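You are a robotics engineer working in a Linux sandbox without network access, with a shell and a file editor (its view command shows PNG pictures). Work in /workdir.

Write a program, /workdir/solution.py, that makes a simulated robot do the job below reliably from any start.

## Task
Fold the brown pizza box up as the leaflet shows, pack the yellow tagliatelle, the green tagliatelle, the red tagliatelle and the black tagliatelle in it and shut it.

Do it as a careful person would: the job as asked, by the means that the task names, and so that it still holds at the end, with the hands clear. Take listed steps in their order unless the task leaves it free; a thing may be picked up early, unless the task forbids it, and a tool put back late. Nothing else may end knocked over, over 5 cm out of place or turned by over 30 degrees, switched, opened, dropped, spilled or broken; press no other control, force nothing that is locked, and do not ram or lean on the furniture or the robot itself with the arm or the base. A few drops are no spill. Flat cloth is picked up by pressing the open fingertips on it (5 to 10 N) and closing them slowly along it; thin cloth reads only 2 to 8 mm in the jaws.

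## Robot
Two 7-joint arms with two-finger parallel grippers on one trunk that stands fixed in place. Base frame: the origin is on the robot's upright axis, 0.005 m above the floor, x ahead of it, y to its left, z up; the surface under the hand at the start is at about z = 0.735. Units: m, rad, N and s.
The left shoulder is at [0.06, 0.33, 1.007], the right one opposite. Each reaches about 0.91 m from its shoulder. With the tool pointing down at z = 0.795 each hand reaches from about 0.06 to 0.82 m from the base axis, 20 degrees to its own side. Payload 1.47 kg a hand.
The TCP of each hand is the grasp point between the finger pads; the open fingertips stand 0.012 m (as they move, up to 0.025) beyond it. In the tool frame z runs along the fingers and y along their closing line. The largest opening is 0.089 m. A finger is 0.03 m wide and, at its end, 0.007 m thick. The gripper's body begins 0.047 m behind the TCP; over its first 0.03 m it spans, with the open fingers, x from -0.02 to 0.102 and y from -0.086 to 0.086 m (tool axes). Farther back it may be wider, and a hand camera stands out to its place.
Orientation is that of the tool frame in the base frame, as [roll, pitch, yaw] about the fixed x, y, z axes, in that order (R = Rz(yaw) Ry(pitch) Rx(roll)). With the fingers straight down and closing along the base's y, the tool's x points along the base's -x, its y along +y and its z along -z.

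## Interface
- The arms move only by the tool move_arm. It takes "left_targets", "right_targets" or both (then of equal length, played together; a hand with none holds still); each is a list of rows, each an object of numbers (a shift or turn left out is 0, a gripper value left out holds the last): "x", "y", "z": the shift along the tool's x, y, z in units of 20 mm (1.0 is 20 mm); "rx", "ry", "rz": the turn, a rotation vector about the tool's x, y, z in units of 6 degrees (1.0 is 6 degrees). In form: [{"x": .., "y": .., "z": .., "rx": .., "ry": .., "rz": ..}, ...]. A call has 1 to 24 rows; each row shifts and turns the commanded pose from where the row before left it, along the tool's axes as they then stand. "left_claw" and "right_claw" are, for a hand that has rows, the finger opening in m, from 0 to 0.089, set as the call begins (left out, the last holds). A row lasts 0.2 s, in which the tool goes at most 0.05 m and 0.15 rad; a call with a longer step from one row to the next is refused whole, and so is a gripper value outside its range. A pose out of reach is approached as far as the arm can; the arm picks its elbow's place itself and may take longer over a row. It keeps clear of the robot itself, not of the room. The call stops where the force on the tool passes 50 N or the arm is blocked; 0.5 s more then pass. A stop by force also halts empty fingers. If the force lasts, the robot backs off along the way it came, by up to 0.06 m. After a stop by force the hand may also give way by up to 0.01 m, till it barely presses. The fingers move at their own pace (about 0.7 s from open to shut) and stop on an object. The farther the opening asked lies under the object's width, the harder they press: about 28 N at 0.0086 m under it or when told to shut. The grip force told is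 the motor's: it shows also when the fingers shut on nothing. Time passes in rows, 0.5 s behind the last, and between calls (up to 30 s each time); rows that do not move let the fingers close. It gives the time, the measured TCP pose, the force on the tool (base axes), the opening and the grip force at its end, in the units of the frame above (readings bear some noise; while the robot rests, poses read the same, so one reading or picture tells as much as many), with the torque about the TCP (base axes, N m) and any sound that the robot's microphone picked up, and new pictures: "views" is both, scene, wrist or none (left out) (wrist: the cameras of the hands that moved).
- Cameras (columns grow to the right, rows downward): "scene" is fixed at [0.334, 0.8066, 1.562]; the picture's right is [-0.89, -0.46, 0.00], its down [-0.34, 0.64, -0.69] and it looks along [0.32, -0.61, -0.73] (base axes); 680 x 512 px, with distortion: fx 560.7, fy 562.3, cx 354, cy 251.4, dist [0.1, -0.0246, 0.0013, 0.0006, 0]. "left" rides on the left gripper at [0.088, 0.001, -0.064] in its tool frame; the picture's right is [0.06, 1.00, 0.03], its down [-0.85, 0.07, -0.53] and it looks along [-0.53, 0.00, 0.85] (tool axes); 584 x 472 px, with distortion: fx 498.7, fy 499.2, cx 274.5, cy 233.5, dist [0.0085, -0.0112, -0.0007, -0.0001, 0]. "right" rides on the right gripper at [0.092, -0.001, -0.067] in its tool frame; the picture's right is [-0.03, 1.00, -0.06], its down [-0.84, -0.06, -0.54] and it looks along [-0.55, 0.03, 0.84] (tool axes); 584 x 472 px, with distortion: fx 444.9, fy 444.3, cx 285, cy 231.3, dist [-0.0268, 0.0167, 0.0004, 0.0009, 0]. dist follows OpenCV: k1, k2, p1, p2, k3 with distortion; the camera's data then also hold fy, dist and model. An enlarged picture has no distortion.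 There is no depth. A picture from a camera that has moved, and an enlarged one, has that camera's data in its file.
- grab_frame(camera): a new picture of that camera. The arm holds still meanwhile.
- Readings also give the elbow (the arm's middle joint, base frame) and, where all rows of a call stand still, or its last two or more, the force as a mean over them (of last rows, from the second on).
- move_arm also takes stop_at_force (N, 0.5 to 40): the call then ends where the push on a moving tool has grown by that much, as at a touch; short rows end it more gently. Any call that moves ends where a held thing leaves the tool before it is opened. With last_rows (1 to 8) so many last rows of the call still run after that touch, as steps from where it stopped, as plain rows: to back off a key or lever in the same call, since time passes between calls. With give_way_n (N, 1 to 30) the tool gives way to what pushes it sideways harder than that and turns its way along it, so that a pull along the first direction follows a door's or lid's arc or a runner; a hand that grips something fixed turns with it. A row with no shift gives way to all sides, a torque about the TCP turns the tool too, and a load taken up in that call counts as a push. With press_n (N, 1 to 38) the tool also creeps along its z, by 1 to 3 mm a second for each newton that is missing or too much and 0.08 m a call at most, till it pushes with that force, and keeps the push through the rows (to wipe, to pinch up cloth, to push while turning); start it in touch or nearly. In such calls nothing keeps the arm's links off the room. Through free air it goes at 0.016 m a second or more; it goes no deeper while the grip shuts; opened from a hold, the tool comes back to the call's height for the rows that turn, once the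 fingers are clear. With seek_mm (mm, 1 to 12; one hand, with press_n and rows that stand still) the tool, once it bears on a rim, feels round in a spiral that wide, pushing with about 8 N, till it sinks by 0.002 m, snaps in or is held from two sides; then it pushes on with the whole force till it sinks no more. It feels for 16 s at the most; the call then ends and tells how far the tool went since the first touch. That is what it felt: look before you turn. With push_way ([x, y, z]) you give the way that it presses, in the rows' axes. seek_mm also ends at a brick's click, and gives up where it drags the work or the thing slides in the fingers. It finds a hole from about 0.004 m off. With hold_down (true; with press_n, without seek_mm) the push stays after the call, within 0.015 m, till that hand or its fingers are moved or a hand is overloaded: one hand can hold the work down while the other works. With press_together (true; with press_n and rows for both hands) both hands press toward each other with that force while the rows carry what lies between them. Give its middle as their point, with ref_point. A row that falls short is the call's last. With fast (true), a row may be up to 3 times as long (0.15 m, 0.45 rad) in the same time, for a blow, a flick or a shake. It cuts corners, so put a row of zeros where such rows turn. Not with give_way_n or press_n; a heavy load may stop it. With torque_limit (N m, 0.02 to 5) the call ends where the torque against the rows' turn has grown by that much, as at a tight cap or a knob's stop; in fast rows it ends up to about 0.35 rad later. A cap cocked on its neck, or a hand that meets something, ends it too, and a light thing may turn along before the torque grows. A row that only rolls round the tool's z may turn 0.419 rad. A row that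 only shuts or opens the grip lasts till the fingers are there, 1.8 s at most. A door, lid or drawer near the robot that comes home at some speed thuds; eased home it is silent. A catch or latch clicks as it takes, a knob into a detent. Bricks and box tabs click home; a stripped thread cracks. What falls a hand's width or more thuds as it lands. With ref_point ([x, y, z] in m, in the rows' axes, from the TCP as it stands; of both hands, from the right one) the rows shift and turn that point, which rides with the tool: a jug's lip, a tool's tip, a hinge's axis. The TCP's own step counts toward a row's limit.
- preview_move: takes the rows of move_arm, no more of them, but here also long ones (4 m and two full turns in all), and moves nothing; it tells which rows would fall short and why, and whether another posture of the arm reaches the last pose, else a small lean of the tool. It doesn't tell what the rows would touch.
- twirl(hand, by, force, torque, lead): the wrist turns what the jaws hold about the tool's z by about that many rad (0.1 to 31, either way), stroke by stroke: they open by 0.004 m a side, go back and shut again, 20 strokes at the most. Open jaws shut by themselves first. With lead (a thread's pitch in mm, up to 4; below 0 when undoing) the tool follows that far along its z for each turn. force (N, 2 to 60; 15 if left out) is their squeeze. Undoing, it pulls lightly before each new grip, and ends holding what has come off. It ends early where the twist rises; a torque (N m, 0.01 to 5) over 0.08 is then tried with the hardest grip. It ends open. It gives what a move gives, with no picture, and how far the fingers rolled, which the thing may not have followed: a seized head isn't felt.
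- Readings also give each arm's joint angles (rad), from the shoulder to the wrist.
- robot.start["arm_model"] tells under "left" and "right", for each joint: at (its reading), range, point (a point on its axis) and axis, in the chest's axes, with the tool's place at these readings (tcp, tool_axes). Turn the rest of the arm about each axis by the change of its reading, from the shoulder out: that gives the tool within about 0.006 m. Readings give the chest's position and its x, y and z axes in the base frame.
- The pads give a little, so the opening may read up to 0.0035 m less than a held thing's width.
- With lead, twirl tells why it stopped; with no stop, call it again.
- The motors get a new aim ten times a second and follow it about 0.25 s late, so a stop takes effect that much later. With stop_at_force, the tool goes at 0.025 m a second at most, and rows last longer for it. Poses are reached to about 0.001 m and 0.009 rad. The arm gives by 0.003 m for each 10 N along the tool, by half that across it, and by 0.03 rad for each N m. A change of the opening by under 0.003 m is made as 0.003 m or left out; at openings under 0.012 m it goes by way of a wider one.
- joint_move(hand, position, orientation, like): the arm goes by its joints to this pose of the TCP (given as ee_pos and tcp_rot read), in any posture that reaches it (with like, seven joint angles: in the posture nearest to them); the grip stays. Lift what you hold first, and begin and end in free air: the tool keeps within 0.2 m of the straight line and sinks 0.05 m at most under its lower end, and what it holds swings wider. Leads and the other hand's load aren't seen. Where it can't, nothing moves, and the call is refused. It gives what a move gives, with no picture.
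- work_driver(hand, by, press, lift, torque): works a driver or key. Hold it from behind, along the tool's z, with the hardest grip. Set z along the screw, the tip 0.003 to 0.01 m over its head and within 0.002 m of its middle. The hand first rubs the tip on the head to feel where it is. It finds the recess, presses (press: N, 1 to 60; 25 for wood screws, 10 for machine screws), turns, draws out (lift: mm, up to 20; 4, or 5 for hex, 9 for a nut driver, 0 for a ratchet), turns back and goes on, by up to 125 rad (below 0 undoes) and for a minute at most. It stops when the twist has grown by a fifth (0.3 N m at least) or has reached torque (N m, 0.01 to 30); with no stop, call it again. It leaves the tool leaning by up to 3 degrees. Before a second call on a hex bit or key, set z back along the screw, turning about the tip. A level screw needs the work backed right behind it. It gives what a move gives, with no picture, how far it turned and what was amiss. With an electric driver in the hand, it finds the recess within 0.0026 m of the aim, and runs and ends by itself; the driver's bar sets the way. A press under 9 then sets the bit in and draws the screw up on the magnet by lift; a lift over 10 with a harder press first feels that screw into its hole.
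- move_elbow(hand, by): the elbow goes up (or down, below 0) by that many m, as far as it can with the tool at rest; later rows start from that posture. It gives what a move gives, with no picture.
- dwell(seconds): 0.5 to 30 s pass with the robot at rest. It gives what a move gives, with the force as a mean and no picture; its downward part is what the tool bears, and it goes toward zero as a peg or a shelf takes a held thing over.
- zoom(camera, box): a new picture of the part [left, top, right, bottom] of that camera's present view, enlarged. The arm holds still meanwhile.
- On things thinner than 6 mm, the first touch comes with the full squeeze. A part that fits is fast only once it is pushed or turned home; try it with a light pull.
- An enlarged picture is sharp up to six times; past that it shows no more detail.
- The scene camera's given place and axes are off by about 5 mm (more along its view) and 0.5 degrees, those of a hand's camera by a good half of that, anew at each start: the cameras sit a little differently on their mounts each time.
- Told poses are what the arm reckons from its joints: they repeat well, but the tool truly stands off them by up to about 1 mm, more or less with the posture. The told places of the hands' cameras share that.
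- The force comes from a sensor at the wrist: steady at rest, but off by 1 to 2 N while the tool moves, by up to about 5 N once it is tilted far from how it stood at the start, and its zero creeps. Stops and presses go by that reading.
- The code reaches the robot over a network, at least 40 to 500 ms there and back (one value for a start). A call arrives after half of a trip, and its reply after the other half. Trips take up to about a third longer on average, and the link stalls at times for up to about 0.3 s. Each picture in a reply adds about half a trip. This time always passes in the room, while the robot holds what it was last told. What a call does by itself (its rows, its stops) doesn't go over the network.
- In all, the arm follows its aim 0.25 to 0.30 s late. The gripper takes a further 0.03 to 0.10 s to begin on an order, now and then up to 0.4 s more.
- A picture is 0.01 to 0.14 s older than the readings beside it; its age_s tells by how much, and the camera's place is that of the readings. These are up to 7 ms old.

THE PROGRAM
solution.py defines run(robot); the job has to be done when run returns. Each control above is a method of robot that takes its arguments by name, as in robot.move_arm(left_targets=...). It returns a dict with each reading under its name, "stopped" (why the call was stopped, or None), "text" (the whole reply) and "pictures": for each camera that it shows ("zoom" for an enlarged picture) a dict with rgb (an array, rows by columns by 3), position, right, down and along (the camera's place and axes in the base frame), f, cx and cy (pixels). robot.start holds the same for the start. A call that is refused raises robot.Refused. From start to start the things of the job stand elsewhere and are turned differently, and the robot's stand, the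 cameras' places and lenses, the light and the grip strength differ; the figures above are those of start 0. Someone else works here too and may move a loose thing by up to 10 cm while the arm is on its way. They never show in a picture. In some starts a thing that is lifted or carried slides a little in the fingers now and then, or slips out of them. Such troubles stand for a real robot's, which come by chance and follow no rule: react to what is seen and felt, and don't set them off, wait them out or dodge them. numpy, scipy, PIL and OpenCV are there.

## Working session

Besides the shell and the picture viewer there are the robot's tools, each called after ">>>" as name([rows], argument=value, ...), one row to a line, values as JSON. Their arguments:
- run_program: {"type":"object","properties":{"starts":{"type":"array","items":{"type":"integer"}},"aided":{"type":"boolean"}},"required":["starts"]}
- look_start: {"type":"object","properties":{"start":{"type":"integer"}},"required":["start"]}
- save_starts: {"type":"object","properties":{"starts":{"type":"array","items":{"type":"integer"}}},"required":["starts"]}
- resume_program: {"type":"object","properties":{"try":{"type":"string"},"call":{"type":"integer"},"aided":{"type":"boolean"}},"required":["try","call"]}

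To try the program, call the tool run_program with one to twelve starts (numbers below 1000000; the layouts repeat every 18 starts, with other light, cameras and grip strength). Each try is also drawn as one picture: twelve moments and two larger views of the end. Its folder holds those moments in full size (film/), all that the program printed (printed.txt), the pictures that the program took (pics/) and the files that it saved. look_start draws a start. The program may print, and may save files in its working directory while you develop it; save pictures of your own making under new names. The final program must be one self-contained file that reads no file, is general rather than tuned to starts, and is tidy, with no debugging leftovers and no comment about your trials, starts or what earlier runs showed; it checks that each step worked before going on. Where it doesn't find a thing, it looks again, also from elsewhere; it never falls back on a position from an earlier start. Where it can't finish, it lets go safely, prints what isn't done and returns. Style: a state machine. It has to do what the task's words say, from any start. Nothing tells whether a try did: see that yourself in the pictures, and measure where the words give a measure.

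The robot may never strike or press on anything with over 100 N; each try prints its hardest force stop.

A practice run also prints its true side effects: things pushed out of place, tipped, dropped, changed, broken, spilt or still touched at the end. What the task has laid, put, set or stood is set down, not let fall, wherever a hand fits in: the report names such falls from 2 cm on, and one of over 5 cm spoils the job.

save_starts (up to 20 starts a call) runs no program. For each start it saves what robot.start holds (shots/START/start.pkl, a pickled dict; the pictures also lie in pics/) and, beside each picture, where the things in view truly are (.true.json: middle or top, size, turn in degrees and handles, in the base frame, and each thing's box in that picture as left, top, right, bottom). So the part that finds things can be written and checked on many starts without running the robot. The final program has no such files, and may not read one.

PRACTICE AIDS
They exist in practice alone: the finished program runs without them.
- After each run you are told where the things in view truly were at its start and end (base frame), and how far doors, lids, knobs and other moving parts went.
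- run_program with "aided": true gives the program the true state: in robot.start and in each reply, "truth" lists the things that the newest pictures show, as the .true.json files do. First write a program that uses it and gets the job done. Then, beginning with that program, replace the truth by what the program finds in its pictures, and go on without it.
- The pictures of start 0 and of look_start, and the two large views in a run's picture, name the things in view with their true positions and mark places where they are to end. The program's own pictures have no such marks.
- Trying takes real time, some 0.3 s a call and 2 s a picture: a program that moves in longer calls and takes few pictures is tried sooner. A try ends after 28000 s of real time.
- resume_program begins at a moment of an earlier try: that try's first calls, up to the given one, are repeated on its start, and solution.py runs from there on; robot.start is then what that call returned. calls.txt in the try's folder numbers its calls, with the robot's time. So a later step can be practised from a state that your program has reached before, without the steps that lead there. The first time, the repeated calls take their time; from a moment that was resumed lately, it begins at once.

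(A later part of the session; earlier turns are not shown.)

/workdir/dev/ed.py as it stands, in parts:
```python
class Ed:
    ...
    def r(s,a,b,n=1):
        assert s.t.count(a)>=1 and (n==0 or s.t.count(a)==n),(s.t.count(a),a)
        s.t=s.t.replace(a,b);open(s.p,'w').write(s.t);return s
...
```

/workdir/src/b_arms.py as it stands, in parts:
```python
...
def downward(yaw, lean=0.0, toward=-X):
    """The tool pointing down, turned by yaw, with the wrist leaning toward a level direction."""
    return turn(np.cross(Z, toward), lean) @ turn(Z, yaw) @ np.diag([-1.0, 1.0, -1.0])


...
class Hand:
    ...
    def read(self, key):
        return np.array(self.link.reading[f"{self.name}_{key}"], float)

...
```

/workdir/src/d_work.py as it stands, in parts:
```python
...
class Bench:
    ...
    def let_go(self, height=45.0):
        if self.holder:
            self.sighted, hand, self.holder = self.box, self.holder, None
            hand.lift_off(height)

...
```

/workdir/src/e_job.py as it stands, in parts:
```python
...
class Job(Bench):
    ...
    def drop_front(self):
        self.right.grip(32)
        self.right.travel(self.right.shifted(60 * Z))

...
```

```bash
cd /workdir && cat src/e_job.py
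```

```text
# ---------------------------------------------------------------- the job

BLANK_FOOTPRINT = ((140, -150, 150), (78, -201, 348), (18, -238, 0), (123, 150, 297))  # half width, front, back
TRAY_FOOTPRINT = ((85, -90, 348), (20, -112, 0), (123, 150, 297))
OVERHANG = 28.0
PRY_LINE = -60.0
SLOTS = {"yellow": (31, 31), "green": (31, -31), "red": (-31, 31), "black": (-31, -31)}


class Job(Bench):
    """The steps. Each checks its result and raises Failed where it isn't there."""

    def __init__(self, robot):
        super().__init__(robot)
        self.attempt = 0
        self.slant, self.lid = 0.0, 35.0
        self.blank_views, self.found = [], None
        self.last_seen, self.packed = {}, {}

    def survey(self):
        """Finds the blank and the table's edge, and learns how the cameras sit."""
        views = []
        for aside in (0, 130, -130):
            views += [self.look(hand, vec(545, y + aside, TABLE_HEIGHT), downward(yaw, 10, X), 480, 250)
                      for hand, y, yaw in ((self.left, 260, 8), (self.right, -190, 0))]
            guess = search_box(views[-2:], BLANK_MARKS, Frame((560, 150, TABLE_HEIGHT), 0.0), 260, 70)
            box, support = fit_box(views[-2:], BLANK_MARKS, guess, free_height=True)
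            if support >= 25 and find_table_edge(views, box.origin[2]):
                break
        else:
            raise Failed("the flat box was not found")
        self.box = box
        self.blank_views = [self.look(self.left, *self.pose((0, y, 0), downward(yaw, 10, toward)), 400, 270)
                            for y, yaw, toward in ((50, 90, Y), (130, 270, -Y))]
        self.blank_views.append(self.look_down(self.right, self.box.world((0, -110, 0)), 370))
        guess = search_box(self.blank_views, BLANK_MARKS, box, 120, 25)
        if self.is_at(guess, 12, 3):
            self.blank_views += views[-2:]
        self.box, support = fit_box(self.blank_views, BLANK_MARKS, guess, [self.left.camera, self.right.camera], True)
        seen(self, 'survey', self.blank_views[1], self.box, BLANK_MARKS, support)  #D
        keep('survey', views + self.blank_views[:3])  #D
        if any(fit_box([view], BLANK_MARKS, self.box)[1] < 12 for view in self.blank_views[:3]):
            raise Failed("the views of the flat box do not agree")
        self.found = self.box
        self.survey_views = views + self.blank_views[:3]
        self.edge = find_table_edge(self.survey_views, self.box.origin[2])

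    def slide(self):
        """Draws the blank to where both hands reach it, with its near side over the table's edge."""
        left, right = self.left, self.right
        inset = SIDE_HINGE + SIDE_HEIGHT - OVERHANG
        way = self.plan_shift(
            [Frame(self.edge.world((inset, y, 0)), self.edge.yaw) for y in range(0, 420, 5)], BLANK_FOOTPRINT,
            [(left, (160, PRY_LINE, 0), downward(0)), (right, (0, PRY_LINE, 0), downward(0))])
        back = min(((x, y, 0) for y in (215, 170, 120) for x in (0, 25, 50)),
                   key=lambda point: max(0, 40 - self.edge.local(self.box.world(point))[0]))
        front = (0, -170, 0)
        ends = [frame.world(front) - 15 * Z for frame in (self.box, way[-1])]
        home = right.homeward(ends[0])
        yaw = bearing(*home[:2])
        leaning = self.box.axes.T @ downward(yaw, right.least_lean(ends, yaw, home), home)
        runs = np.linalg.norm(way[-1].world([back, front]) - self.box.world([back, front]), axis=1) + 1
        forces = 5 + 12 * runs / runs.max()
        self.hover(left, vec(*back) + 20 * Z, downward(90), 130)
        if not left.feel(-35 * Z):
            raise Failed("the card was not felt")
        for frame in (self.sighted, self.found, *way):
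            frame.origin[2] = left.tip[2] - CARD
        note(self, 'card', left)  #D
        left.press(left.bearing_down(), forces[0], 6, hold_down=True)
        self.hold(right, front[:2], leaning, forces[1], 130)
        grips = {hand: (self.box.local(hand.aim_tip), self.box.axes.T @ hand.aim_axes) for hand in (left, right)}
        self.link.play({hand: hand.path([(frame.world(grip), frame.axes @ axes) for frame in way])
                        for hand, (grip, axes) in grips.items()})
        note(self, 'slid', left, right)  #D
        self.box = way[-1]
        self.let_go(60)
        left.lift_off()
        self.found, _ = fit_box(self.blank_views, BLANK_MARKS, self.found, [left.camera, right.camera])
        self.edge = find_table_edge(self.survey_views, self.box.origin[2])
        self.locate(self.look_at_lid, BLANK_MARKS)
        if not self.is_at(way[-1], 10, 2.5):
            raise Failed("the flat box did not come along")

    def raise_side(self, side):
        """Folds a side wall so far over that it springs back to upright."""
        hand, axes, hinge, out = self.left, downward(0), vec(SIDE_HINGE * side, PRY_LINE, 0), side * X
        if not self.holds(self.right):
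            self.hold(self.right, (0, PRY_LINE), downward(0, 35, -Y), 34, 60)
        self.locate(self.look_at_lid, LID_MARKS)
        force = (21 if side > 0 else 14) + 2 * self.attempt
        if not self.pry(hand, hinge, out, SIDE_HEIGHT, axes, HALF_FINGER, force, 54):
            raise Failed("a side slipped off the finger")

        def at(angle, slack=-4.0):
            under = np.interp(angle, [35, 60, 90, 130], [9, 15, 15, 10])
            radius, under = (SIDE_HEIGHT, under) if angle <= 90 else (SIDE_HEIGHT - under, 0)
            across = radius * cos(angle) + 1.5 * sin(angle) + HALF_FINGER + slack
            height = max(1.5, 1.5 + radius * sin(angle) - 1.5 * cos(angle) - under)
            return self.pose(hinge + across * out + np.interp(angle, [40, 85], [0, 55]) * Y + height * Z, axes)

        hand.travel([at(12, 5)])
        hand.follow([at(a, np.interp(a, [15, 25, 50, 80], [-3, -9, -9, -4])) for a in (*span(12, 50, 5), *span(50, 140, 7.5))])
        note(self, 'folded', hand)  #D
        way = unit(hand.bearing_down() - 0.4 * self.box.axes @ out)
        hand.press(way, 34, 10)
        note(self, 'crushed', hand)  #D
        height = self.box.local(hand.tip)[2]
        hand.travel(hand.shifted(-36 * way), step=20)
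        hand.travel([at(a, 0) for a in span(130, 70, 14)] + [at(70, 8), self.pose((130 * side, 30, 100), axes)])
        note(self, 'side', hand)  #D
        if height < 2 * CARD + 2:
            raise Failed("a side was not under the finger")

    def tuck_ear(self, side, end):
        """Sweeps an ear from wherever it points round to the inside of its wall."""
        hand = self.left
        axes = downward(max(0, hand.heading(self.box.world((0, 130 * end, 0))) - self.box.yaw + 5))

        def at(angle, slack=0.0, height=32.0):
            along, behind = vec(-sin(angle) * side, cos(angle) * end, 0), vec(cos(angle) * side, sin(angle) * end, 0)
            return vec(84 * side, 83 * end, height) + 38 * along + (HALF_FINGER + 1 + slack) * behind

        self.hover(hand, at(-80, 12), axes, 85)
        hand.follow([self.pose(at(a), axes) for a in span(-80, 170, 12)])
        above = [at(60, 0, 74), (46 * side, 85 * end, 70)]
        hand.travel([self.pose(point, axes) for point in [at(a) for a in span(170, 60, 20)] + above])
        there = hand.feel(-25 * Z)
        note(self, 'ear', hand)  #D
        hand.travel(hand.shifted(30 * Z))
        if not there:
            raise Failed("an ear did not stay folded in")

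    def back_ears(self):
        self.locate(self.look_at_lid, LID_MARKS)
        for side in (1, -1):
            self.tuck_ear(side, 1)

    def front_ears(self):
        self.let_go()
        self.hold(self.right, (0, -175), downward(0, 35, -Y), 18, 60)
        self.locate(self.look_at_lid, LID_MARKS)
        for side in (-1, 1):
            self.tuck_ear(side, -1)

    def front_axes(self, tilt=0.0):
        """The right tool for the front wall: tilted about the crease, and leaning along it as its reach needs."""
        return turn(Y, -self.slant) @ downward(180, tilt, -Y)

    def at_front(self, y, z, tilt=0.0, x=0.0):
        return self.pose((x, y, z + HALF_FINGER * sin(self.slant)), self.front_axes(tilt))

    def pry_front(self):
        hand = self.right
        if not self.holds(self.left):
            self.locate(self.look_at_lid, LID_MARKS)
            self.hold(self.left, (0, 50), downward(10, 16, Y), 27)
        self.slant = hand.least_lean([self.box.world((0, -70, 5))], 0, self.box.axes @ -X)
        self.hover(hand, (0, -220, 100), downward(0, 20, -Y), 70)
        if not self.pry(hand, TOP_HINGE * Y, -Y, TOP_HINGE - FRONT_EDGE, self.front_axes(), TIP_THICKNESS,
                        8 + 2.5 * self.attempt, 63):
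            raise Failed("the front wall slipped off the finger")

    def raise_front(self):
        """Swings the front wall up against the ears by the inner wall, and folds its top over them."""
        hand = self.right

        def wall(angle, slack=0.0):
            tilt = np.interp(angle, [10, 28, 62, 100], [0, 30, 30, 0])
            radius = np.interp(angle, [2, 10, 28, 45, 100], [110, 108, 98, 90, 87]) - 5 * self.attempt + slack
            out, up = radius * vec(cos(angle), sin(angle)) + TIP_THICKNESS * vec(cos(tilt), -sin(tilt))
            return self.at_front(FRONT_HINGE - out, max(1.5, up - np.interp(angle, [10, 45], [15, 5])), tilt)

        def top(angle):
            corner = np.interp(angle, [70, 110], [-1, 0]) * TIP_THICKNESS
            return self.at_front(-88 + corner + 32 * sin(angle), 56 + 32 * cos(angle))

        tip, axes = wall(2, 14)
        hand.travel([(tip + 35 * Z, axes), (tip, axes)])
        zero = hand.force
        note(self, 'free', hand)  #D
        hand.follow([wall(a) for a in span(2, 100, 4)], step=12)
        note(self, 'wall', hand)  #D
        hand.follow([top(a) for a in span(30, 114, 7)])
        note(self, 'top', hand)  #D
        folded = (hand.force - zero)[2] > 2
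        hand.travel([top(80), top(40), self.at_front(-100, 112), self.at_front(-170, 112), self.at_front(-170, 80)], step=20)
        note(self, 'released', hand)  #D
        if not folded:
            raise Failed("the front wall did not come up")

    def roll_front(self):
        """Closes the jaws round the front wall, so that the inner wall comes down with its tabs in the slots."""
        hand = self.right

        def jaws(angle, back=0.0):
            share = (angle - 60) / 120
            outer = vec(-87, 28 - 8 * share)
            inner = (vec(-84 + 3.5 * share, 60 - 5 * share) + 36 * vec(sin(angle), cos(angle))
                     + 1.5 * vec(-cos(angle), sin(angle)))
            y, z = (outer + inner) / 2
            return [self.at_front(y - back, z, bearing(*inner - outer))], np.linalg.norm(inner - outer)

        hand.travel(*jaws(60, 48))
        for angle in range(60, 166, 15):
            hand.follow(*jaws(angle), step=6 if angle == 60 else 4)
        note(self, 'vee', hand)  #D
        hand.follow([self.at_front(-75, 20), self.at_front(-75, 7)], 32, step=4)
        note(self, 'low', hand)  #D
        for opening, height in ((25, 8), (18, 10), (12, 12), (0, 14)):
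            hand.follow([self.at_front(-87 + max(opening, 9) / 2, height)], opening, step=1.5)
        note(self, 'pinch', hand)  #D
        if not 2 * CARD < hand.width < 3 * CARD + 2.5:
            raise Failed("the inner wall did not come down")
        hand.follow([self.at_front(-81, 5)], 15, step=2)
        note(self, 'eased', hand)  #D
        hand.follow([self.at_front(-83, 5)], 40, rest=2)
        hand.travel(hand.shifted(75 * hand.aim_axes @ -Z))
        note(self, 'off', hand)  #D

    def pinch_front(self):
        """Takes the tray by its front wall; gives the fingertips' pose in its frame."""
        hand = self.right
        self.slant = hand.least_lean([self.box.world((0, -83.5, 30))], 0, self.box.axes @ -X)
        hand.go(*self.at_front(-83.5, 30), self.level(85), 32)
        if not 2 * CARD < hand.grip(0) < 3 * CARD + 3:
            self.drop_front()
            raise Failed("the front wall is not in the jaws")
        return self.box.local(hand.aim_tip), self.box.axes.T @ hand.aim_axes

    def drop_front(self):
        self.right.grip(32)
        self.right.travel(self.right.shifted(60 * Z))

    def draw_tray(self):
        """Draws the tray by its front wall to where the left hand reaches round the lid."""
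        left, right = self.left, self.right
        way = self.plan_shift(
            [Frame(self.edge.world((110, y, 0)), self.edge.yaw + yaw) for y in range(0, 420, 10) for yaw in range(0, 31, 5)],
            TRAY_FOOTPRINT, [(left, *self.at_wing(1, 0, 370)), (left, vec(90, 360, 100), downward(180, 70, Y)),
                             (right, (32, 32, 5), downward(0))])
        if not self.holder:
            self.locate(self.look_at_lid, LID_MARKS)
        grip, axes = self.pinch_front()
        self.let_go(70)
        self.hover(left, (0, 200, 150), downward(40), 120)
        right.follow([(frame.world(grip), frame.axes @ axes) for frame in way])
        self.box = way[-1]
        self.drop_front()
        self.locate(self.look_at_lid, LID_MARKS)
        if not self.is_at(way[-1], 15, 4):
            raise Failed("the tray did not come along")

    def lock_tabs(self):
        hand = self.right
        for x in (0, 45, -45):
            if self.link.clicks >= 2:
                return
            self.hover(hand, (x, -82, 62), downward(180), 75)
            hand.press(hand.bearing_down(), 37, 16)
            note(self, 'home', hand)  #D
            hand.lift_off(25)
        if self.link.clicks < 2:
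            raise Failed("the tabs did not click home")

    def raise_back(self):
        """Tips the tray to get a finger under the lid, and creases the back wall by it."""
        left, right = self.left, self.right
        self.locate(self.look_at_lid, LID_MARKS)
        grip, axes = self.pinch_front()

        def tipped(angle):
            return self.pose(turn(X, angle) @ (grip + 88 * Y) - 88 * Y, turn(X, angle) @ axes)

        def under(angle, back=0.0):
            lean = np.interp(angle, [10, 90], [50, 15])
            tool = downward(180, lean, Y)
            return (BACK_HINGE + 260 * lid_axes(angle)[0] + BACK_THICKNESS * vec(0, cos(lean), -sin(lean))
                    + 25 * tool[:, 2] + back * Y), tool

        self.hover(left, *under(8, 35), 100)
        right.follow([tipped(a) for a in span(0, 9, 2)])
        left.travel([self.pose(*under(8))])
        note(self, 'under', left)  #D
        right.follow([tipped(a) for a in span(9, 0, 2)])
        left.follow([self.pose(*under(a)) for a in span(8, 100, 5)], rest=3)
        note(self, 'back', left, right)  #D
        left.travel([self.pose(*under(a)) for a in span(100, 35, 6)] + [self.pose(*under(33, 60))], rest=3)
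        self.drop_front()
        view = self.look_at_lid(80)

        def likeness(angle):
            points, normals = (LID_MARKS[:, 0] - BACK_HINGE) @ turn(X, -angle), LID_MARKS[:, 1] @ turn(X, -angle)
            return view.contrast(self.box.world(points + BACK_HINGE), normals @ self.box.axes.T, 6)

        self.lid = max(range(60), key=likeness)
        note(self, f'lid {self.lid} {likeness(self.lid):.2f}')  #D
        if self.lid < 20 or likeness(self.lid) < 0.2:
            raise Failed("the back wall did not stay up")

    def at_wing(self, side, angle, depth=265.0, radius=44.0):
        up, inward = lid_axes(self.lid + 2)
        out = side * X * cos(angle) + inward * sin(angle)
        return BACK_HINGE + (depth - BACK_HINGE[1]) * up + WING_HINGE * side * X + radius * out, pointing(-up, out)

    def hold_tray(self):
        if not self.holds(self.right):
            self.locate(self.look_into_tray, RIM_MARKS)
            self.hold(self.right, (0, 20), downward(180, 28, -Y), 28)

    def crease_wing(self, side):
        """Takes a wing of the raised lid in the jaws and turns it inward."""
        hand = self.left
        self.hold_tray()

        def at(*place):
            return self.pose(*self.at_wing(side, *place))

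        hand.roll_for(*at(0, 370))
        hand.travel([at(0, 370)], WIDE_OPEN)
        hand.travel([at(0, 277)], step=25)
        if not CARD / 2 < hand.grip(0) < 2 * CARD:
            raise Failed("a wing is not in the jaws")
        hand.follow([at(a) for a in span(0, 135, 7.5)])
        note(self, 'wing', hand, self.right)  #D
        hand.follow([at(a) for a in span(135, 70, 7.5)])
        hand.grip(24)
        hand.travel([at(70, 385, 55)], step=25)
        note(self, 'out', hand)  #D

    def set_wing(self, side):
        """Squeezes a creased wing flat onto the lid, so that it springs back to square."""
        hand = self.left
        self.hold_tray()

        def jaws(angle, inner, outer, tilt=24.0, back=0.0):
            up, inward = lid_axes(angle)
            along, out = -up * cos(tilt) - side * X * sin(tilt), side * X * cos(tilt) - up * sin(tilt)
            inner, outer = (out * across + inward * off for across, off in (inner, outer))
            camera_side = np.cross(unit(inner - outer), along)
            return self.pose(BACK_HINGE + (181 + back) * up + WING_HINGE * side * X + (inner + outer) / 2
                             + HALF_FINGER * side * camera_side, pointing(along, camera_side))

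        def scoop(angle, back=0.0):
            return jaws(angle, (15, 26), (-7, -3), 0, back)

        hand.roll_for(*scoop(20, 110))
        hand.travel([scoop(20, 110)], 36)
        hand.travel([scoop(20)], step=25)
        hand.follow([scoop(a) for a in span(20, 78, 6)])
        hand.follow([jaws(78, (-3, 30), (-12, -2), 12), jaws(78, (-22, 30), (-22, -2))], 32, step=4)
        hand.follow([jaws(78, (-26, 12), (-26, -2))], 14, step=4)
        hand.follow([jaws(78, (-32, 12), (-32, -2))], step=4)
        hand.follow([jaws(78, (-32, 5), (-32, -2))], 0, rest=2)
        note(self, 'crush', hand, self.right)  #D
        width = hand.width
        hand.follow([jaws(78, (-16, 34), (-16, -2))], 36, rest=1)
        hand.travel([scoop(78), *(scoop(a) for a in span(78, 20, 6)), scoop(20, 110)])
        note(self, 'out', hand)  #D
        if not 1.5 * CARD < width < 4 * CARD:
            raise Failed("a wing was not folded flat")

    def crease_flap(self):
        hand = self.left
        self.hold_tray()

        def at(lid, angle, radius=20.0):
            along = lid_axes(lid + angle)[0]
            return self.pose(BACK_HINGE + (WALL_HEIGHT + LID_LENGTH) * lid_axes(lid)[0] + radius * along,
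                             pointing(-along, X))

        hand.travel([at(self.lid, 0, 80)], WIDE_OPEN)
        hand.travel([at(self.lid, 0, 32)], step=25)
        if not CARD / 2 < hand.grip(0) < 2 * CARD:
            raise Failed("the lid's flap is not in the jaws")
        hand.follow([at(a, 0) for a in span(self.lid, 22, 5)] + [at(22, a) for a in span(0, 110, 7.5)])
        note(self, 'flap', hand, self.right)  #D
        hand.follow([at(22 + 12 * k, 110 - 55 * k) for k in span(0, 1, 1 / 8)])
        hand.grip(24)
        hand.travel([at(34, 55, 90), self.pose((0, 370, 220), downward(180, 10, Y))])
        self.drop_front()
        note(self, 'out', hand)  #D
```

```bash
cd /workdir && cat src/f_pack.py; cat dev/r.py dev/mk.py dev/ed.py
```

```text
    def find_nest(self, colour):
        """Looks down on where a nest was last seen, and failing that all over the table."""
        if colour not in self.last_seen:
            sightings = [nest for view in self.survey_views for nest in find_nests(view, colour, self.level(0))]
            self.last_seen[colour] = max(sightings, key=lambda nest: nest[2], default=[self.box.world((0, -200, 0))])[0]
        last = self.last_seen[colour]
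        for place in [last] + [self.edge.world((x, y, 0)) for x, y in ((130, -80), (300, -40), (150, -320), (130, 120))]:
            view = self.look_down(self.right, place, 370)
            nests = [nest for nest in find_nests(view, colour, self.level(0)) if self.edge.local(nest[0])[0] > 0]
            keep('nest', [view])  #D
            if nests:
                middle, width, _ = min(nests, key=lambda nest: np.linalg.norm(nest[0] - last))
                self.last_seen[colour] = middle
                return middle, width, view
        raise Failed(f"the {colour} tagliatelle was not found")

    def meets_box(self, points):
        x, y, z = np.moveaxis(self.box.local(points), -1, 0)
        walls = (abs(np.maximum(abs(x), abs(y) - 2) - 82) < 6) & (z < 60)
        return walls | ((abs(x) < 85) & (abs(y - 195) < 105) & (z < y - 20))

    def plan_grasp(self, middle, opening, view):
        """The pose round a nest that leans least and keeps clearest of its neighbours, the box and taller things."""
        hand = self.right
        options = []
        for swing in range(-120, 121, 10):
            yaw = bearing(*hand.homeward(middle)[:2]) + swing
            toward = vec(cos(yaw), sin(yaw), 0)
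            lean = hand.least_lean([middle, middle + 70 * Z], yaw, toward)
            axes = downward(yaw, lean, toward)
            tip = vec(*middle[:2], self.level(max(6, 3 + tip_droop(axes))))
            cost = lean + abs(swing) / 40 + (1000 if lean > 46 else 0)
            for margin, weight in ((1, 12), (6, 3), (14, 1)):
                points = tip + hull(opening, margin) @ axes.T
                blocked = np.where(points[:, 2] < self.level(35), seen_blocked([view], self.edge, points),
                                   seen_blocked([view, *self.survey_views], self.edge, points))
                cost += weight * (blocked | self.meets_box(points)).sum()
            options.append((cost, tip, axes))
        log('grasp', fm(middle), ' '.join(f'{o[0]:.0f}' for o in options))  #D
        return min(options, key=lambda option: option[0])[1:]

    def pick_nest(self, colour):
        hand = self.right
        middle, width, view = self.find_nest(colour)
        tip, axes = self.plan_grasp(middle, width + 20, view)
        hand.go(tip + 75 * Z, axes, self.level(230), width + 20)
        near = hand.view()
        keep('near', [near])  #D
        log('near', [(fm(n[0] - middle, 1), round(n[1] - width), round(n[2], 2)) for n in find_nests(near, colour, self.level(0))], nest_err(self, middle), round(width))  #D
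        if not any(np.linalg.norm(nest[0] - middle) < 9 for nest in find_nests(near, colour, self.level(0))):
            raise Failed(f"the {colour} tagliatelle is no longer where it was seen")
        hand.travel([(tip + 32 * Z, axes)])
        if hand.feel(-32 * Z, 4.0) and hand.tip[2] > tip[2] + 6:
            raise Failed(f"the fingers did not get round the {colour} tagliatelle")
        for opening in np.arange(width - 3, 30, -4):
            hand.grip(opening)
            if hand.holds_something:
                hand.carrying = True
                note(self, f'grip {opening:.1f} {float(hand.read("grasp_force")):.0f}N', hand)  #D
                return
        raise Failed(f"the {colour} tagliatelle is not in the jaws")

    def place_nest(self, colour):
        """Carries the nest in the jaws just over the wall and sets it down in its corner."""
        hand = self.right
        self.locate(self.look_into_tray, RIM_MARKS)
        others = [place[:2] for name, place in self.packed.items() if name != colour]
        slot = max((SLOTS[colour] + vec(x, y) for x in range(-6, 7, 2) for y in range(-6, 7, 2)),
                   key=lambda slot: min([64] + [np.linalg.norm(slot - other) for other in others])
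                   - 0.3 * np.linalg.norm(slot - SLOTS[colour]))
        tip = self.box.world((*slot, 74))
        now, home = hand.wrist_turn(hand.aim_tip, hand.aim_axes), hand.homeward(tip)
        yaw = min((self.box.yaw + yaw for yaw in range(45, 360, 90)),
                  key=lambda yaw: abs(hand.wrist_turn(tip, downward(yaw)) - now) + 40 * cos(yaw - hand.heading(tip)))
        axes = downward(yaw, hand.least_lean([tip, tip - 70 * Z], yaw, home), home)
        droop = 28 * np.linalg.norm(axes[2] - hand.aim_axes[2])
        lifted = vec(*hand.aim_tip[:2], tip[2] + droop)
        hand.follow([(lifted, hand.aim_axes), (tip + droop * Z, axes)], step=25)
        if hand.holds_something:
            hand.feel(-(72 + droop) * Z, 3.0, 3.0)
        note(self, 'down', hand)  #D
        self.last_seen[colour] = vec(*hand.tip[:2], self.level(NEST_HEIGHT / 2))
        if not hand.holds_something:
            hand.carrying = False
            raise Failed(f"the {colour} tagliatelle slipped from the jaws")
        seated = hand.tip[2] < self.level(22 + droop)
        hand.carrying = False
        hand.grip(hand.width + 9)
        hand.travel(hand.shifted(70 * Z), step=20)
        self.hover(hand, (-20, -210, 150), self.box.axes.T @ axes, 130, WIDE_OPEN)
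        view = self.locate(self.look_into_tray, RIM_MARKS)
        place = find_in_tray(view, colour, self.box)
        log('placed', slot, place, nest_err(self, self.box.world((*slot, 0))))  #D
        if place is None or not seated:
            raise Failed(f"the {colour} tagliatelle does not lie in the tray")
        self.packed[colour] = place

    def shut_lid(self):
        """The left hand swings the lid over and bears on it; the right one tucks the flap in behind the front wall."""
        left, right = self.left, self.right
        self.locate(self.look_into_tray, RIM_MARKS)
        hinge = BACK_HINGE + WALL_HEIGHT * Z
        tucking = downward(0, 45, -Y)

        def under(angle):
            up, inward = lid_axes(angle)
            return self.pose(BACK_HINGE + 203 * up - 11 * inward, downward(180, np.interp(angle, [20, 90], [50, 45]), Y))

        def over(angle, radius=36.0, push=0.0):
            axes = downward(180, np.interp(angle, [90, 100, 160], [45, 50, 20]), Y)
            up, inward = lid_axes(angle)
            return self.pose(hinge + radius * up + (push - 1.5 - TIP_THICKNESS * abs(axes[:, 1] @ inward)) * inward, axes)

        def flap(angle, fold, push=0.0):
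            along, inward = lid_axes(angle + fold)
            return self.pose(hinge + (LID_LENGTH + 1.5) * lid_axes(angle)[0] + 23 * along + (push - 1.5) * inward
                             - TIP_THICKNESS * tucking[:, 1], tucking)

        self.hover(right, (0, -110, 40), downward(0, 40, -Y), 100)
        right.travel([self.pose((0, -95, 40), downward(0, 40, -Y))])
        left.roll_for(*under(18))
        left.travel([self.pose((0, 370, 200), downward(180, 20, Y)), self.pose((0, 370, 100), downward(180, 50, Y)),
                     under(18)], 0.0)
        left.follow([under(a) for a in span(18, 88, 6)])
        note(self, 'upright', left, right)  #D
        left.follow([over(100, 150), over(105, 90), over(110, 40)], step=12)
        note(self, 'down', left, right)  #D
        left.follow([over(a, push=2) for a in span(110, 145, 5)])
        note(self, '145', left, right)  #D
        right.travel([self.pose((0, -170, 60), tucking), self.pose((0, -170, 140), tucking)])
        left.follow([over(a, push=4) for a in span(145, 158, 4)], rest=1)
        note(self, '158', left)  #D
        left.follow(left.shifted((over(158)[0] - left.tip) * Z), rest=1)
        note(self, '158', left)  #D
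        right.travel([flap(158, 54, -25)])
        right.follow([flap(158, fold) for fold in span(50, 80, 7)], step=8)
        note(self, 'flap', left, right)  #D
        for stage in (0, 1, 2):
            ways = [[np.interp(k, [0, 1, 2, 3], values) for values in ([158, 158, 164, 168], [80, 108, 106, 103], [0, 3, 3, 3])]
                    for k in span(stage, stage + 1, 0.2)]
            self.link.play({left: left.path([over(angle, push=2 + 2 * push) for angle, _, push in ways]),
                            right: right.path([flap(*way) for way in ways])})
            note(self, 'flap', left, right)  #D
        pressing = downward(0, 20, -Y)
        right.travel([self.pose((0, -105, 70), tucking), self.pose((0, -100, 125), pressing), self.pose((0, -55, 120), pressing)])
        note(self, 'off', left, right)  #D
        right.follow([self.pose((0, -58, 62), pressing)], step=5)
        note(self, 'down', left, right)  #D
        left.loaded = True
        left.travel(left.shifted(70 * Z))
        right.follow([self.pose((0, -58, 56), pressing)], step=2)
        note(self, 'flush', right)  #D
        right.loaded = True
        right.travel(right.shifted(60 * Z), step=10)
        note(self, 'end')  #D

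    def check_shut(self):
        """Feels how high the lid stands, and sees that it stays down with the hands clear."""
        hand, axes = self.right, downward(0, 20, -Y)
        self.hover(hand, (0, -220, 160), axes, 130)
        view = self.look_into_tray()
        keep('shut', [view])  #D
        if any(find_in_tray(view, colour, self.box) is not None for colour in SLOTS):
            raise Failed("the lid sprang open")
        self.hover(hand, (0, -55, 85), axes, 130)
        flush = hand.feel(-35 * Z, 2.0) and hand.tip[2] < self.level(66)
        note(self, 'felt', hand)  #D
        self.hover(hand, (0, -220, 160), axes, 130)
        note(self, 'end')  #D
        if not flush:
            raise Failed("the lid does not lie flush")
def run(robot):
    import traceback,base64
    s=JOB[0]=Job(Spy(robot));s.attempt=0;t0=time.time();first=0
    if RESUME:
        r=min(RESUME,key=lambda r:sum(np.linalg.norm(pickle.loads(base64.b64decode(r[2]))[1][h.name][0]['aim']-h.tcp) for h in(s.left,s.right)))
        first,NC[0]=r[:2];thaw(s,base64.b64decode(r[2]))
    steps=[('survey',),('slide',),('raise_side',1),('raise_side',-1),('back_ears',),('front_ears',),('pry_front',),('raise_front',),('roll_front',),('draw_tray',),('lock_tabs',),('raise_back',),('crease_wing',-1),('crease_wing',1),('set_wing',1),('set_wing',-1),('crease_flap',),*[(n,c) for c in SLOTS for n in('pick_nest','place_nest')],('shut_lid',),('check_shut',)]
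    try:
        for i,(n,*a) in list(enumerate(steps+[('end',)]))[first:]:
            log('==',i,NC[0],n,*a,f'real{time.time()-t0:.0f}');open(f'state_{i}_{NC[0]}.pkl','wb').write(freeze(s))
            if n=='end' or i==UNTIL: break
            for s.attempt in range(3):
                try: getattr(s,n)(*a);break
                except Failed as e:
                    log('FAILED',e)
                    if n not in('survey','slide','raise_side','pry_front') or s.attempt==2: raise
    except Failed as e: pass
    except Exception: log(traceback.format_exc())
    shot(s,'end',(0,60,40),260)
"""mk.py [until] [run:step[:as_step[:nth]] ...]"""
import sys,glob,base64,py_compile,os
os.chdir('/workdir');a=sys.argv[1:];res=[]
for x in a[1:]:
    r,st,*m=x.split(':')
    f=sorted(glob.glob(f'runs/{r}/state_{st}_*.pkl'),key=lambda x:int(x[:-4].split('_')[-1]))[int(m[1]) if len(m)>1 else 0];call=int(f[:-4].split('_')[-1])
    res.append((int(m[0] if m else st),call,base64.b64encode(open(f,'rb').read()).decode()));print('resume',r,'call',call)
t=''.join(open(f).read() for f in ['src/a_head.py','src/c_eyes.py','src/b_arms.py','dev/hooks.py',*sorted(glob.glob('src/[d-z]_*.py')),'dev/r.py'])
open('solution.py','w').write(t+f"\nUNTIL={a[0] if a else 99}\nRESUME={res!r}\n");py_compile.compile('solution.py',doraise=True);os.system('date')
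class Ed:
    def __init__(s,n): s.p=f'/workdir/src/{n}.py' if '/' not in n else n;s.t=open(s.p).read()
    def r(s,a,b,n=1):
        assert s.t.count(a)>=1 and (n==0 or s.t.count(a)==n),(s.t.count(a),a)
        s.t=s.t.replace(a,b);open(s.p,'w').write(s.t);return s
    def between(s,a,b,new):
        i=s.t.index(a);j=s.t.index(b,i+1) if b else len(s.t)
        s.t=s.t[:i]+new+s.t[j:];open(s.p,'w').write(s.t);return s
```

```bash
cd /workdir && cat dev/hooks.py; ls runs | tail -8; cat runs/045_start7/log.txt | tail -30; nproc
```

```text
# ================= dev hooks
import pickle
from PIL import Image
LOG=open('log.txt','w')
SH={'left side':'Ls','right side':'Rs','left front ear':'LFe','right front ear':'RFe','left back ear':'LBe','right back ear':'RBe','front wall':'F','wall top':'T','inner wall':'I','back wall':'B','lid':'Lid','left lid wing':'Lw','right lid wing':'Rw','lid flap':'Fl'}
def log(*a):
    LOG.write(' '.join(str(x) for x in a)+'\n');LOG.flush()
def fm(v,n=0): return '('+' '.join(f'{x:.{n}f}' for x in v)+')'
LAST={};JOB=[None]
def tr(r,diff=False):
    o=''
    for t in r.get('truth',[]):
        if t['name']=='brown pizza box' and not(diff and np.abs(np.array([*t['centre'],t['yaw']/500,t['tilt']/1000])-LAST.get('b',0)).max()<0.0015):
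            if diff: LAST['b']=np.array([*t['centre'],t['yaw']/500,t['tilt']/1000])
            o+=(err(JOB[0])+' ' if diff else f"box{fm(np.array(t['centre'])*1000)}{t['yaw']:.0f} ")+(f"tilt{t['tilt']} " if t['tilt'] else '')
    for t in sorted(r.get('truth',[]),key=lambda t:t['name']):
        if 'now' in t and abs(t['now']-(LAST.get(t['name'],0) if diff else 0))>1.4:
            if diff: LAST[t['name']]=t['now']
            o+=f"{SH.get(t['name'][16:],t['name'][16:])}={t['now']:.0f} "
    return o
def extra(r):
    e=[l for l in r['text'].split('\n') if not l.startswith(('t:','left_','right_','chest','left joints allow','right joints allow','stops so far'))]
    return ' '.join(x.replace('the force on the tool changed by as much as was asked','F|').split('|')[0][:170] for x in e)
CALLS=open('all.txt','w');NC=[0]
class Spy:
    def __init__(s,robot): s._r=robot;s.start=robot.start;s.Refused=robot.Refused;s.last=robot.start
    def __getattr__(s,n):
        def f(**k):
            r=getattr(s._r,n)(**k);NC[0]+=1;s.last=r
            o=f"{NC[0]} {n} t{r.get('t')} "
            for h in('left','right'):
                if h+'_targets' in k and n=='move_arm':
                    o+=f"{h[0]}[{len(k[h+'_targets'])}] {fm(np.array(r[h+'_ee_pos'])*1000)} F{fm(r[h+'_force'],1)} w{r[h+'_gripper_width']*1000:.0f} q{fm(r[h+'_joint angles'],1)} "
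                elif h+'_force' in r and np.linalg.norm(r[h+'_force'])>2: o+=f"{h[0]}F{fm(r[h+'_force'],1)} "
            CALLS.write(o+tr(r)+extra(r)+'\n');CALLS.flush()
            e=extra(r)
            if n=='move_arm' and e and not e.endswith('F') : log('   !',NC[0],e)
            return r
        return f
def note(job,tag,*hands):
    o=f"{NC[0]} t{job.link.reading['t']:.0f} {tag} "
    for h in hands: o+=f"{h.name[0]}{fm(job.box.local(h.tip),1)} F{fm(job.box.axes.T@(h.read('force') if h.loaded else h.force),1)} "+(f"w{h.width:.1f} " if h.width>0.5 else '')
    for h in (job.left,job.right):
        if h not in hands and np.linalg.norm(h.force-LAST.get(h.name,0))>4:
            LAST[h.name]=h.force;o+=f"{h.name[0]}F{fm(job.box.axes.T@h.force)} "
    log(o+tr(job.link.robot.last,True))
def _proj(pic,P):
    P=P-np.array(pic['position'])*1000;return np.array([P@pic['right'],P@pic['down']])/(P@pic['along'])*pic['f']+[pic['cx'],pic['cy']]
def shot(job,name,at=(0,0,30),half=190):
    rb=job.link.robot
    if not hasattr(job,'_sc'): job._sc=rb.start.get('pictures',{}).get('scene') or rb.grab_frame(camera='scene')['pictures']['scene']
    P=job.box.world(at);u=_proj(job._sc,P);w=half/np.linalg.norm(P-np.array(job._sc['position'])*1000)*job._sc['f']
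    r=rb.zoom(camera='scene',box=[int(max(0,u[0]-w)),int(max(0,u[1]-w*.75)),int(min(679,u[0]+w)),int(min(511,u[1]+w*.75))])
    Image.fromarray(r['pictures']['zoom']['rgb']).save(f's{NC[0]:03d}_{name}.png')
def true_box(r,z=None):
    T={t['name']:t for t in r['truth']};b=T['brown pizza box']
    return Frame([b['centre'][0]*1000,b['centre'][1]*1000,b['foot_top_z'][0]*1000 if z is None else z],b['yaw'])
import time
def err(job,box=None):
    box=box or job.box
    for r in (job.link.robot.last,job.link.reading):
        if any(t['name']=='brown pizza box' for t in r.get('truth',[])):
            t=true_box(r);return f"err{fm(box.local(t.origin)[:2],1)}{t.yaw-box.yaw:.1f}"
    return ''
def seen(job,tag,view,box,marks,support):
    log(NC[0],tag,err(job,box),'moved',fm(job.box.local(box.origin)[:2]),f'{box.yaw-job.box.yaw:.1f} sup{support:.0f} c{view.contrast(box.world(marks[:, 0]), marks[:, 1] @ box.axes.T, 5):.2f}')
    pickle.dump((view.picture,view.camera.correction,view.camera.table_tint,box.origin,box.yaw,marks),open(f'v{NC[0]:03d}.pkl','wb'))
def keep(name,views):
    pickle.dump([(v.picture,v.camera.correction,v.camera.table_tint) for v in views],open(f'{name}{NC[0]:03d}.pkl','wb'))
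def freeze(job):
    cams={id(job.left.camera):'left',id(job.right.camera):'right'}
    def enc(v):
        if isinstance(v,Frame): return ('F',v.origin,v.yaw)
        if isinstance(v,View): return ('V',{**v.picture,'rgb':cv2.imencode('.jpg',v.picture['rgb'],[1,93])[1].tobytes()},cams[id(v.camera)])
        if isinstance(v,Hand): return ('H',v.name)
        if isinstance(v,list): return ('L',[enc(x) for x in v])
        return ('P',v)
    d={k:enc(v) for k,v in vars(job).items() if k not in('link','left','right')}
    h={x.name:({k:v for k,v in vars(x).items() if k not in('link','camera')},vars(x.camera)) for x in(job.left,job.right)}
    return pickle.dumps((d,h,job.link.clicks))
def thaw(job,data):
    d,h,job.link.clicks=pickle.loads(data)
    for x in(job.left,job.right): vars(x).update(h[x.name][0]);vars(x.camera).update(h[x.name][1])
    def dec(v):
        if v[0]=='F': return Frame(*v[1:])
        if v[0]=='V': return View({**v[1],'rgb':cv2.imdecode(np.frombuffer(v[1]['rgb'],np.uint8),1)},getattr(job,v[2]).camera)
        if v[0]=='H': return getattr(job,v[1])
        if v[0]=='L': return [dec(x) for x in v[1]]
        return v[1]
    vars(job).update({k:dec(v) for k,v in d.items()})
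def nest_err(job,p):
    T=[np.array(t['centre'])*1000-p for t in job.link.robot.last.get('truth',[]) if 'tagliatelle' in t['name']]
    return 'true'+fm(job.box.axes.T@min(T,key=np.linalg.norm),1) if T else ''
038_start7
039_start7
040_start7
041_start7
042_start7
043_start7
044_start7
045_start7
183 t376 wing l(-47.5 204.1 139.7) F(-4.1 3.2 1.0) w3.1 r(-0.8 18.9 3.0) F(-0.9 -0.5 30.1) Lw=133 Lid=-2 Fl=-23 
186 t382 out l(-95.2 281.1 232.2) F(0.6 0.3 0.2) w23.9 rF(-1 -0 30) 
== 13 186 crease_wing 1 real68
191 t394 wing l(47.0 203.7 140.0) F(1.0 2.4 1.1) w3.7 r(-0.8 18.9 3.0) F(-1.0 -0.7 30.4) Rw=132 
194 t400 out l(96.1 281.4 233.6) F(0.5 0.4 0.2) w23.9 
== 14 194 set_wing 1 real91
202 t414 crush l(66.0 125.6 182.3) F(7.6 0.2 -1.7) w6.5 r(-0.8 18.9 3.0) F(-3.4 2.0 30.7) err(0.1 4.6)1.9 B=77 Fl=-7 Rw=172 
204 t419 out l(93.1 359.6 102.6) F(0.7 0.4 0.3) w36.0 B=37 
== 15 204 set_wing -1 real114
212 t434 crush l(-65.4 124.2 181.6) F(-8.0 1.2 0.0) w6.5 r(-0.8 18.9 3.3) F(5.9 5.4 25.4) err(0.2 4.7)-1.1 B=77 Lw=172 
214 t440 out l(-93.6 359.2 103.2) F(0.7 0.6 0.5) w36.0 rF(5 3 27) B=37 
== 16 214 crease_flap real138
218 t449 flap l(0.1 279.1 95.8) F(-0.5 4.4 2.5) w3.1 r(-0.8 18.9 2.9) F(4.8 3.0 26.1) Lw=91 Lid=0 Fl=110 
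   ! 223 stopped in row 2 (right hand): the held thing left the tool; the commanded pose is now the measured one
223 t457 out l(9.7 377.9 219.1) F(0.0 -0.1 0.1) w23.9 rF(1 0 2) err(5.8 7.2)-1.1 B=35 
== 17 223 pick_nest yellow real159
grasp (449 -411 747) 381 406 414 399 415 399 418 414 377 349 332 300 372 406 344 290 270 223 242 258 280 306 324 310 279
near [('(-2.2 1.2 0.0)', -2, np.float64(0.98))] true(-3.5 -1.6 -0.4) 56
231 t472 grip 49.0 6N r(-0.8 18.9 0.6) F(0.3 -0.0 1.9) w50.8 Fl=54 Rw=92 
== 18 231 place_nest yellow real168
   ! 234 left hand out of reach, approached as far as the arm can: row 14 (row 14: the arm is stretched; short by 0.011 m and 0.0 rad)
   ! 235 left hand out of reach, approached as far as the arm can: row 1 (row 1: the arm is stretched; short by 0.033 m and 0.0 rad)
236 locate err(-34.2 485.5)-1.1 moved (0 0) 0.0 sup0 c0.01
   ! 237 left hand out of reach, approached as far as the arm can: row 1 (row 1: the arm is stretched; short by 0.031 m and 0.0 rad)
   ! 238 left hand out of reach, approached as far as the arm can: row 1 (row 1: the arm is stretched; short by 0.031 m and 0.017 rad)
239 locate  moved (-50 -4) 22.0 sup0 c0.11
   ! 240 left hand out of reach, approached as far as the arm can: row 1 (row 1: the arm is stretched; short by 0.03 m and 0.017 rad)
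   ! 241 left hand out of reach, approached as far as the arm can: row 1 (row 1: the arm is stretched; short by 0.03 m and 0.017 rad)
242 locate  moved (40 25) 22.5 sup0 c0.10
FAILED the box was lost from sight
2
```

```bash
cd /workdir && grep -n "^1[67][0-9] " runs/045_start7/all.txt | cut -c1-330 | tail -8; head -14 runs/045_start7/log.txt; python3 - <<'E'
exec(open('/workdir/dev/ed.py').read())
Ed('e_job').r("""downward(180, 10, Y))])
        self.drop_front()
""","""downward(180, 10, Y))])
        self.let_go(70)
""")
Ed('c_eyes').r("[(0, -88), (80, -88)]","[(0, -85.5), (80, -85.5)]")
E
python3 dev/mk.py 99 045_start7:16
```

```text
16:172 move_arm t352.2 l[7] (338 252 1019) F(0.3 -0.2 0.3) w89 q(-2.2 0.8 2.7 2.5 -0.3 1.4 -2.2) box(446 60 736)-4 B=36 F=90 I=90 LBe=88 Ls=89 Fl=2 RBe=88 RFe=90 Rs=89 T=89 
17:173 grab_frame tNone box(446 60 736)-4 B=36 F=90 I=90 LBe=88 Ls=89 Fl=2 RBe=88 RFe=90 Rs=89 T=89 taken
18:174 move_arm t355.4 l[11] (338 253 1019) F(0.3 -0.2 0.2) w89 q(-2.3 0.7 2.7 2.5 -0.3 1.4 2.1) box(446 60 736)-4 B=36 F=90 I=90 LBe=88 Ls=89 Fl=2 RBe=88 RFe=90 Rs=89 T=89 
19:175 move_arm t357.2 l[5] (425 215 1127) F(0.3 -0.3 0.2) w89 q(-2.2 0.3 2.7 1.9 -0.2 1.6 2.0) box(446 60 736)-4 B=36 F=90 I=90 LBe=88 Ls=89 Fl=2 RBe=88 RFe=90 Rs=89 T=89 
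20:176 grab_frame tNone box(446 60 736)-4 B=36 F=90 I=90 LBe=88 LFe=90 Ls=89 RBe=88 RFe=90 Rs=89 T=89 taken
21:177 move_arm t359.9 r[8] (446 64 765) F(1.0 0.3 1.3) w0 q(0.2 0.5 0.6 2.2 0.5 0.2 0.2) box(446 60 736)-4 B=36 F=90 I=90 LBe=88 LFe=90 Ls=89 RBe=88 RFe=90 Rs=89 T=89 
22:178 move_arm t362.9 r[12] (446 63 759) F(-1.5 -0.8 30.5) w0 q(0.2 0.6 0.6 2.2 0.5 0.1 0.2) box(446 60 736)-4 B=36 F=90 I=90 LBe=88 LFe=90 Ls=89 RBe=88 RFe=90 Rs=89 T=89 
23:179 move_arm t366.1 l[12] (425 216 1127) F(0.2 -0.4 0.3) w89 q(-1.2 0.9 2.2 1.8 -0.7 1.9 -2.2) rF(-1.3 -0.7 30.4) box(446 60 736)-4 B=36 F=90 I=90 LBe=88 LFe=90 Ls=89 RBe=88 RFe=90 Rs=89 T=89 
== 11 156 raise_back real0
158 locate err(0.4 0.4)0.6 moved (0 -0) 0.0 sup35 c0.88
164 t330 under l(-1.1 333.6 10.1) F(0.4 0.5 0.2) err(0.6 -2.6)0.6 tilt8 F=90 I=91 LBe=88 Ls=89 RFe=90 Rs=89 T=90 
166 t337 back l(0.2 47.8 229.1) F(0.4 0.6 0.2) r(-0.3 -83.3 29.7) F(0.4 -0.8 1.2) w9.6 err(0.5 -0.6)-0.4 tilt1 B=90 Lid=13 Fl=3 
173 t352 lid 38 0.92 err(0.5 -0.6)-0.4 B=36 RBe=88 
== 12 173 crease_wing -1 real37
176 locate err(-0.4 4.2)-0.1 moved (1 -5) -0.2 sup21 c0.51
178 t363 hold r(-0.8 18.9 3.0) F(-1.4 -0.9 30.5) LFe=90 
183 t376 wing l(-47.5 204.1 139.7) F(-4.1 3.2 1.0) w3.1 r(-0.8 18.9 3.0) F(-0.9 -0.5 30.1) Lw=133 Lid=-2 Fl=-23 
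186 t382 out l(-95.2 281.1 232.2) F(0.6 0.3 0.2) w23.9 rF(-1 -0 30) 
== 13 186 crease_wing 1 real68
191 t394 wing l(47.0 203.7 140.0) F(1.0 2.4 1.1) w3.7 r(-0.8 18.9 3.0) F(-1.0 -0.7 30.4) Rw=132 
194 t400 out l(96.1 281.4 233.6) F(0.5 0.4 0.2) w23.9 
== 14 194 set_wing 1 real91
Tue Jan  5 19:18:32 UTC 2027
resume 045_start7 call 214
```

```bash
cd /workdir && python3 - <<'E'
exec(open('/workdir/dev/ed.py').read())
Ed('c_eyes').r("[(0, -85.5), (80, -85.5)]","[(0, -90), (80, -90)]")
E
python3 dev/mk.py 99 045_start7:16
```

```text
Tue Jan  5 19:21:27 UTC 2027
resume 045_start7 call 214
```

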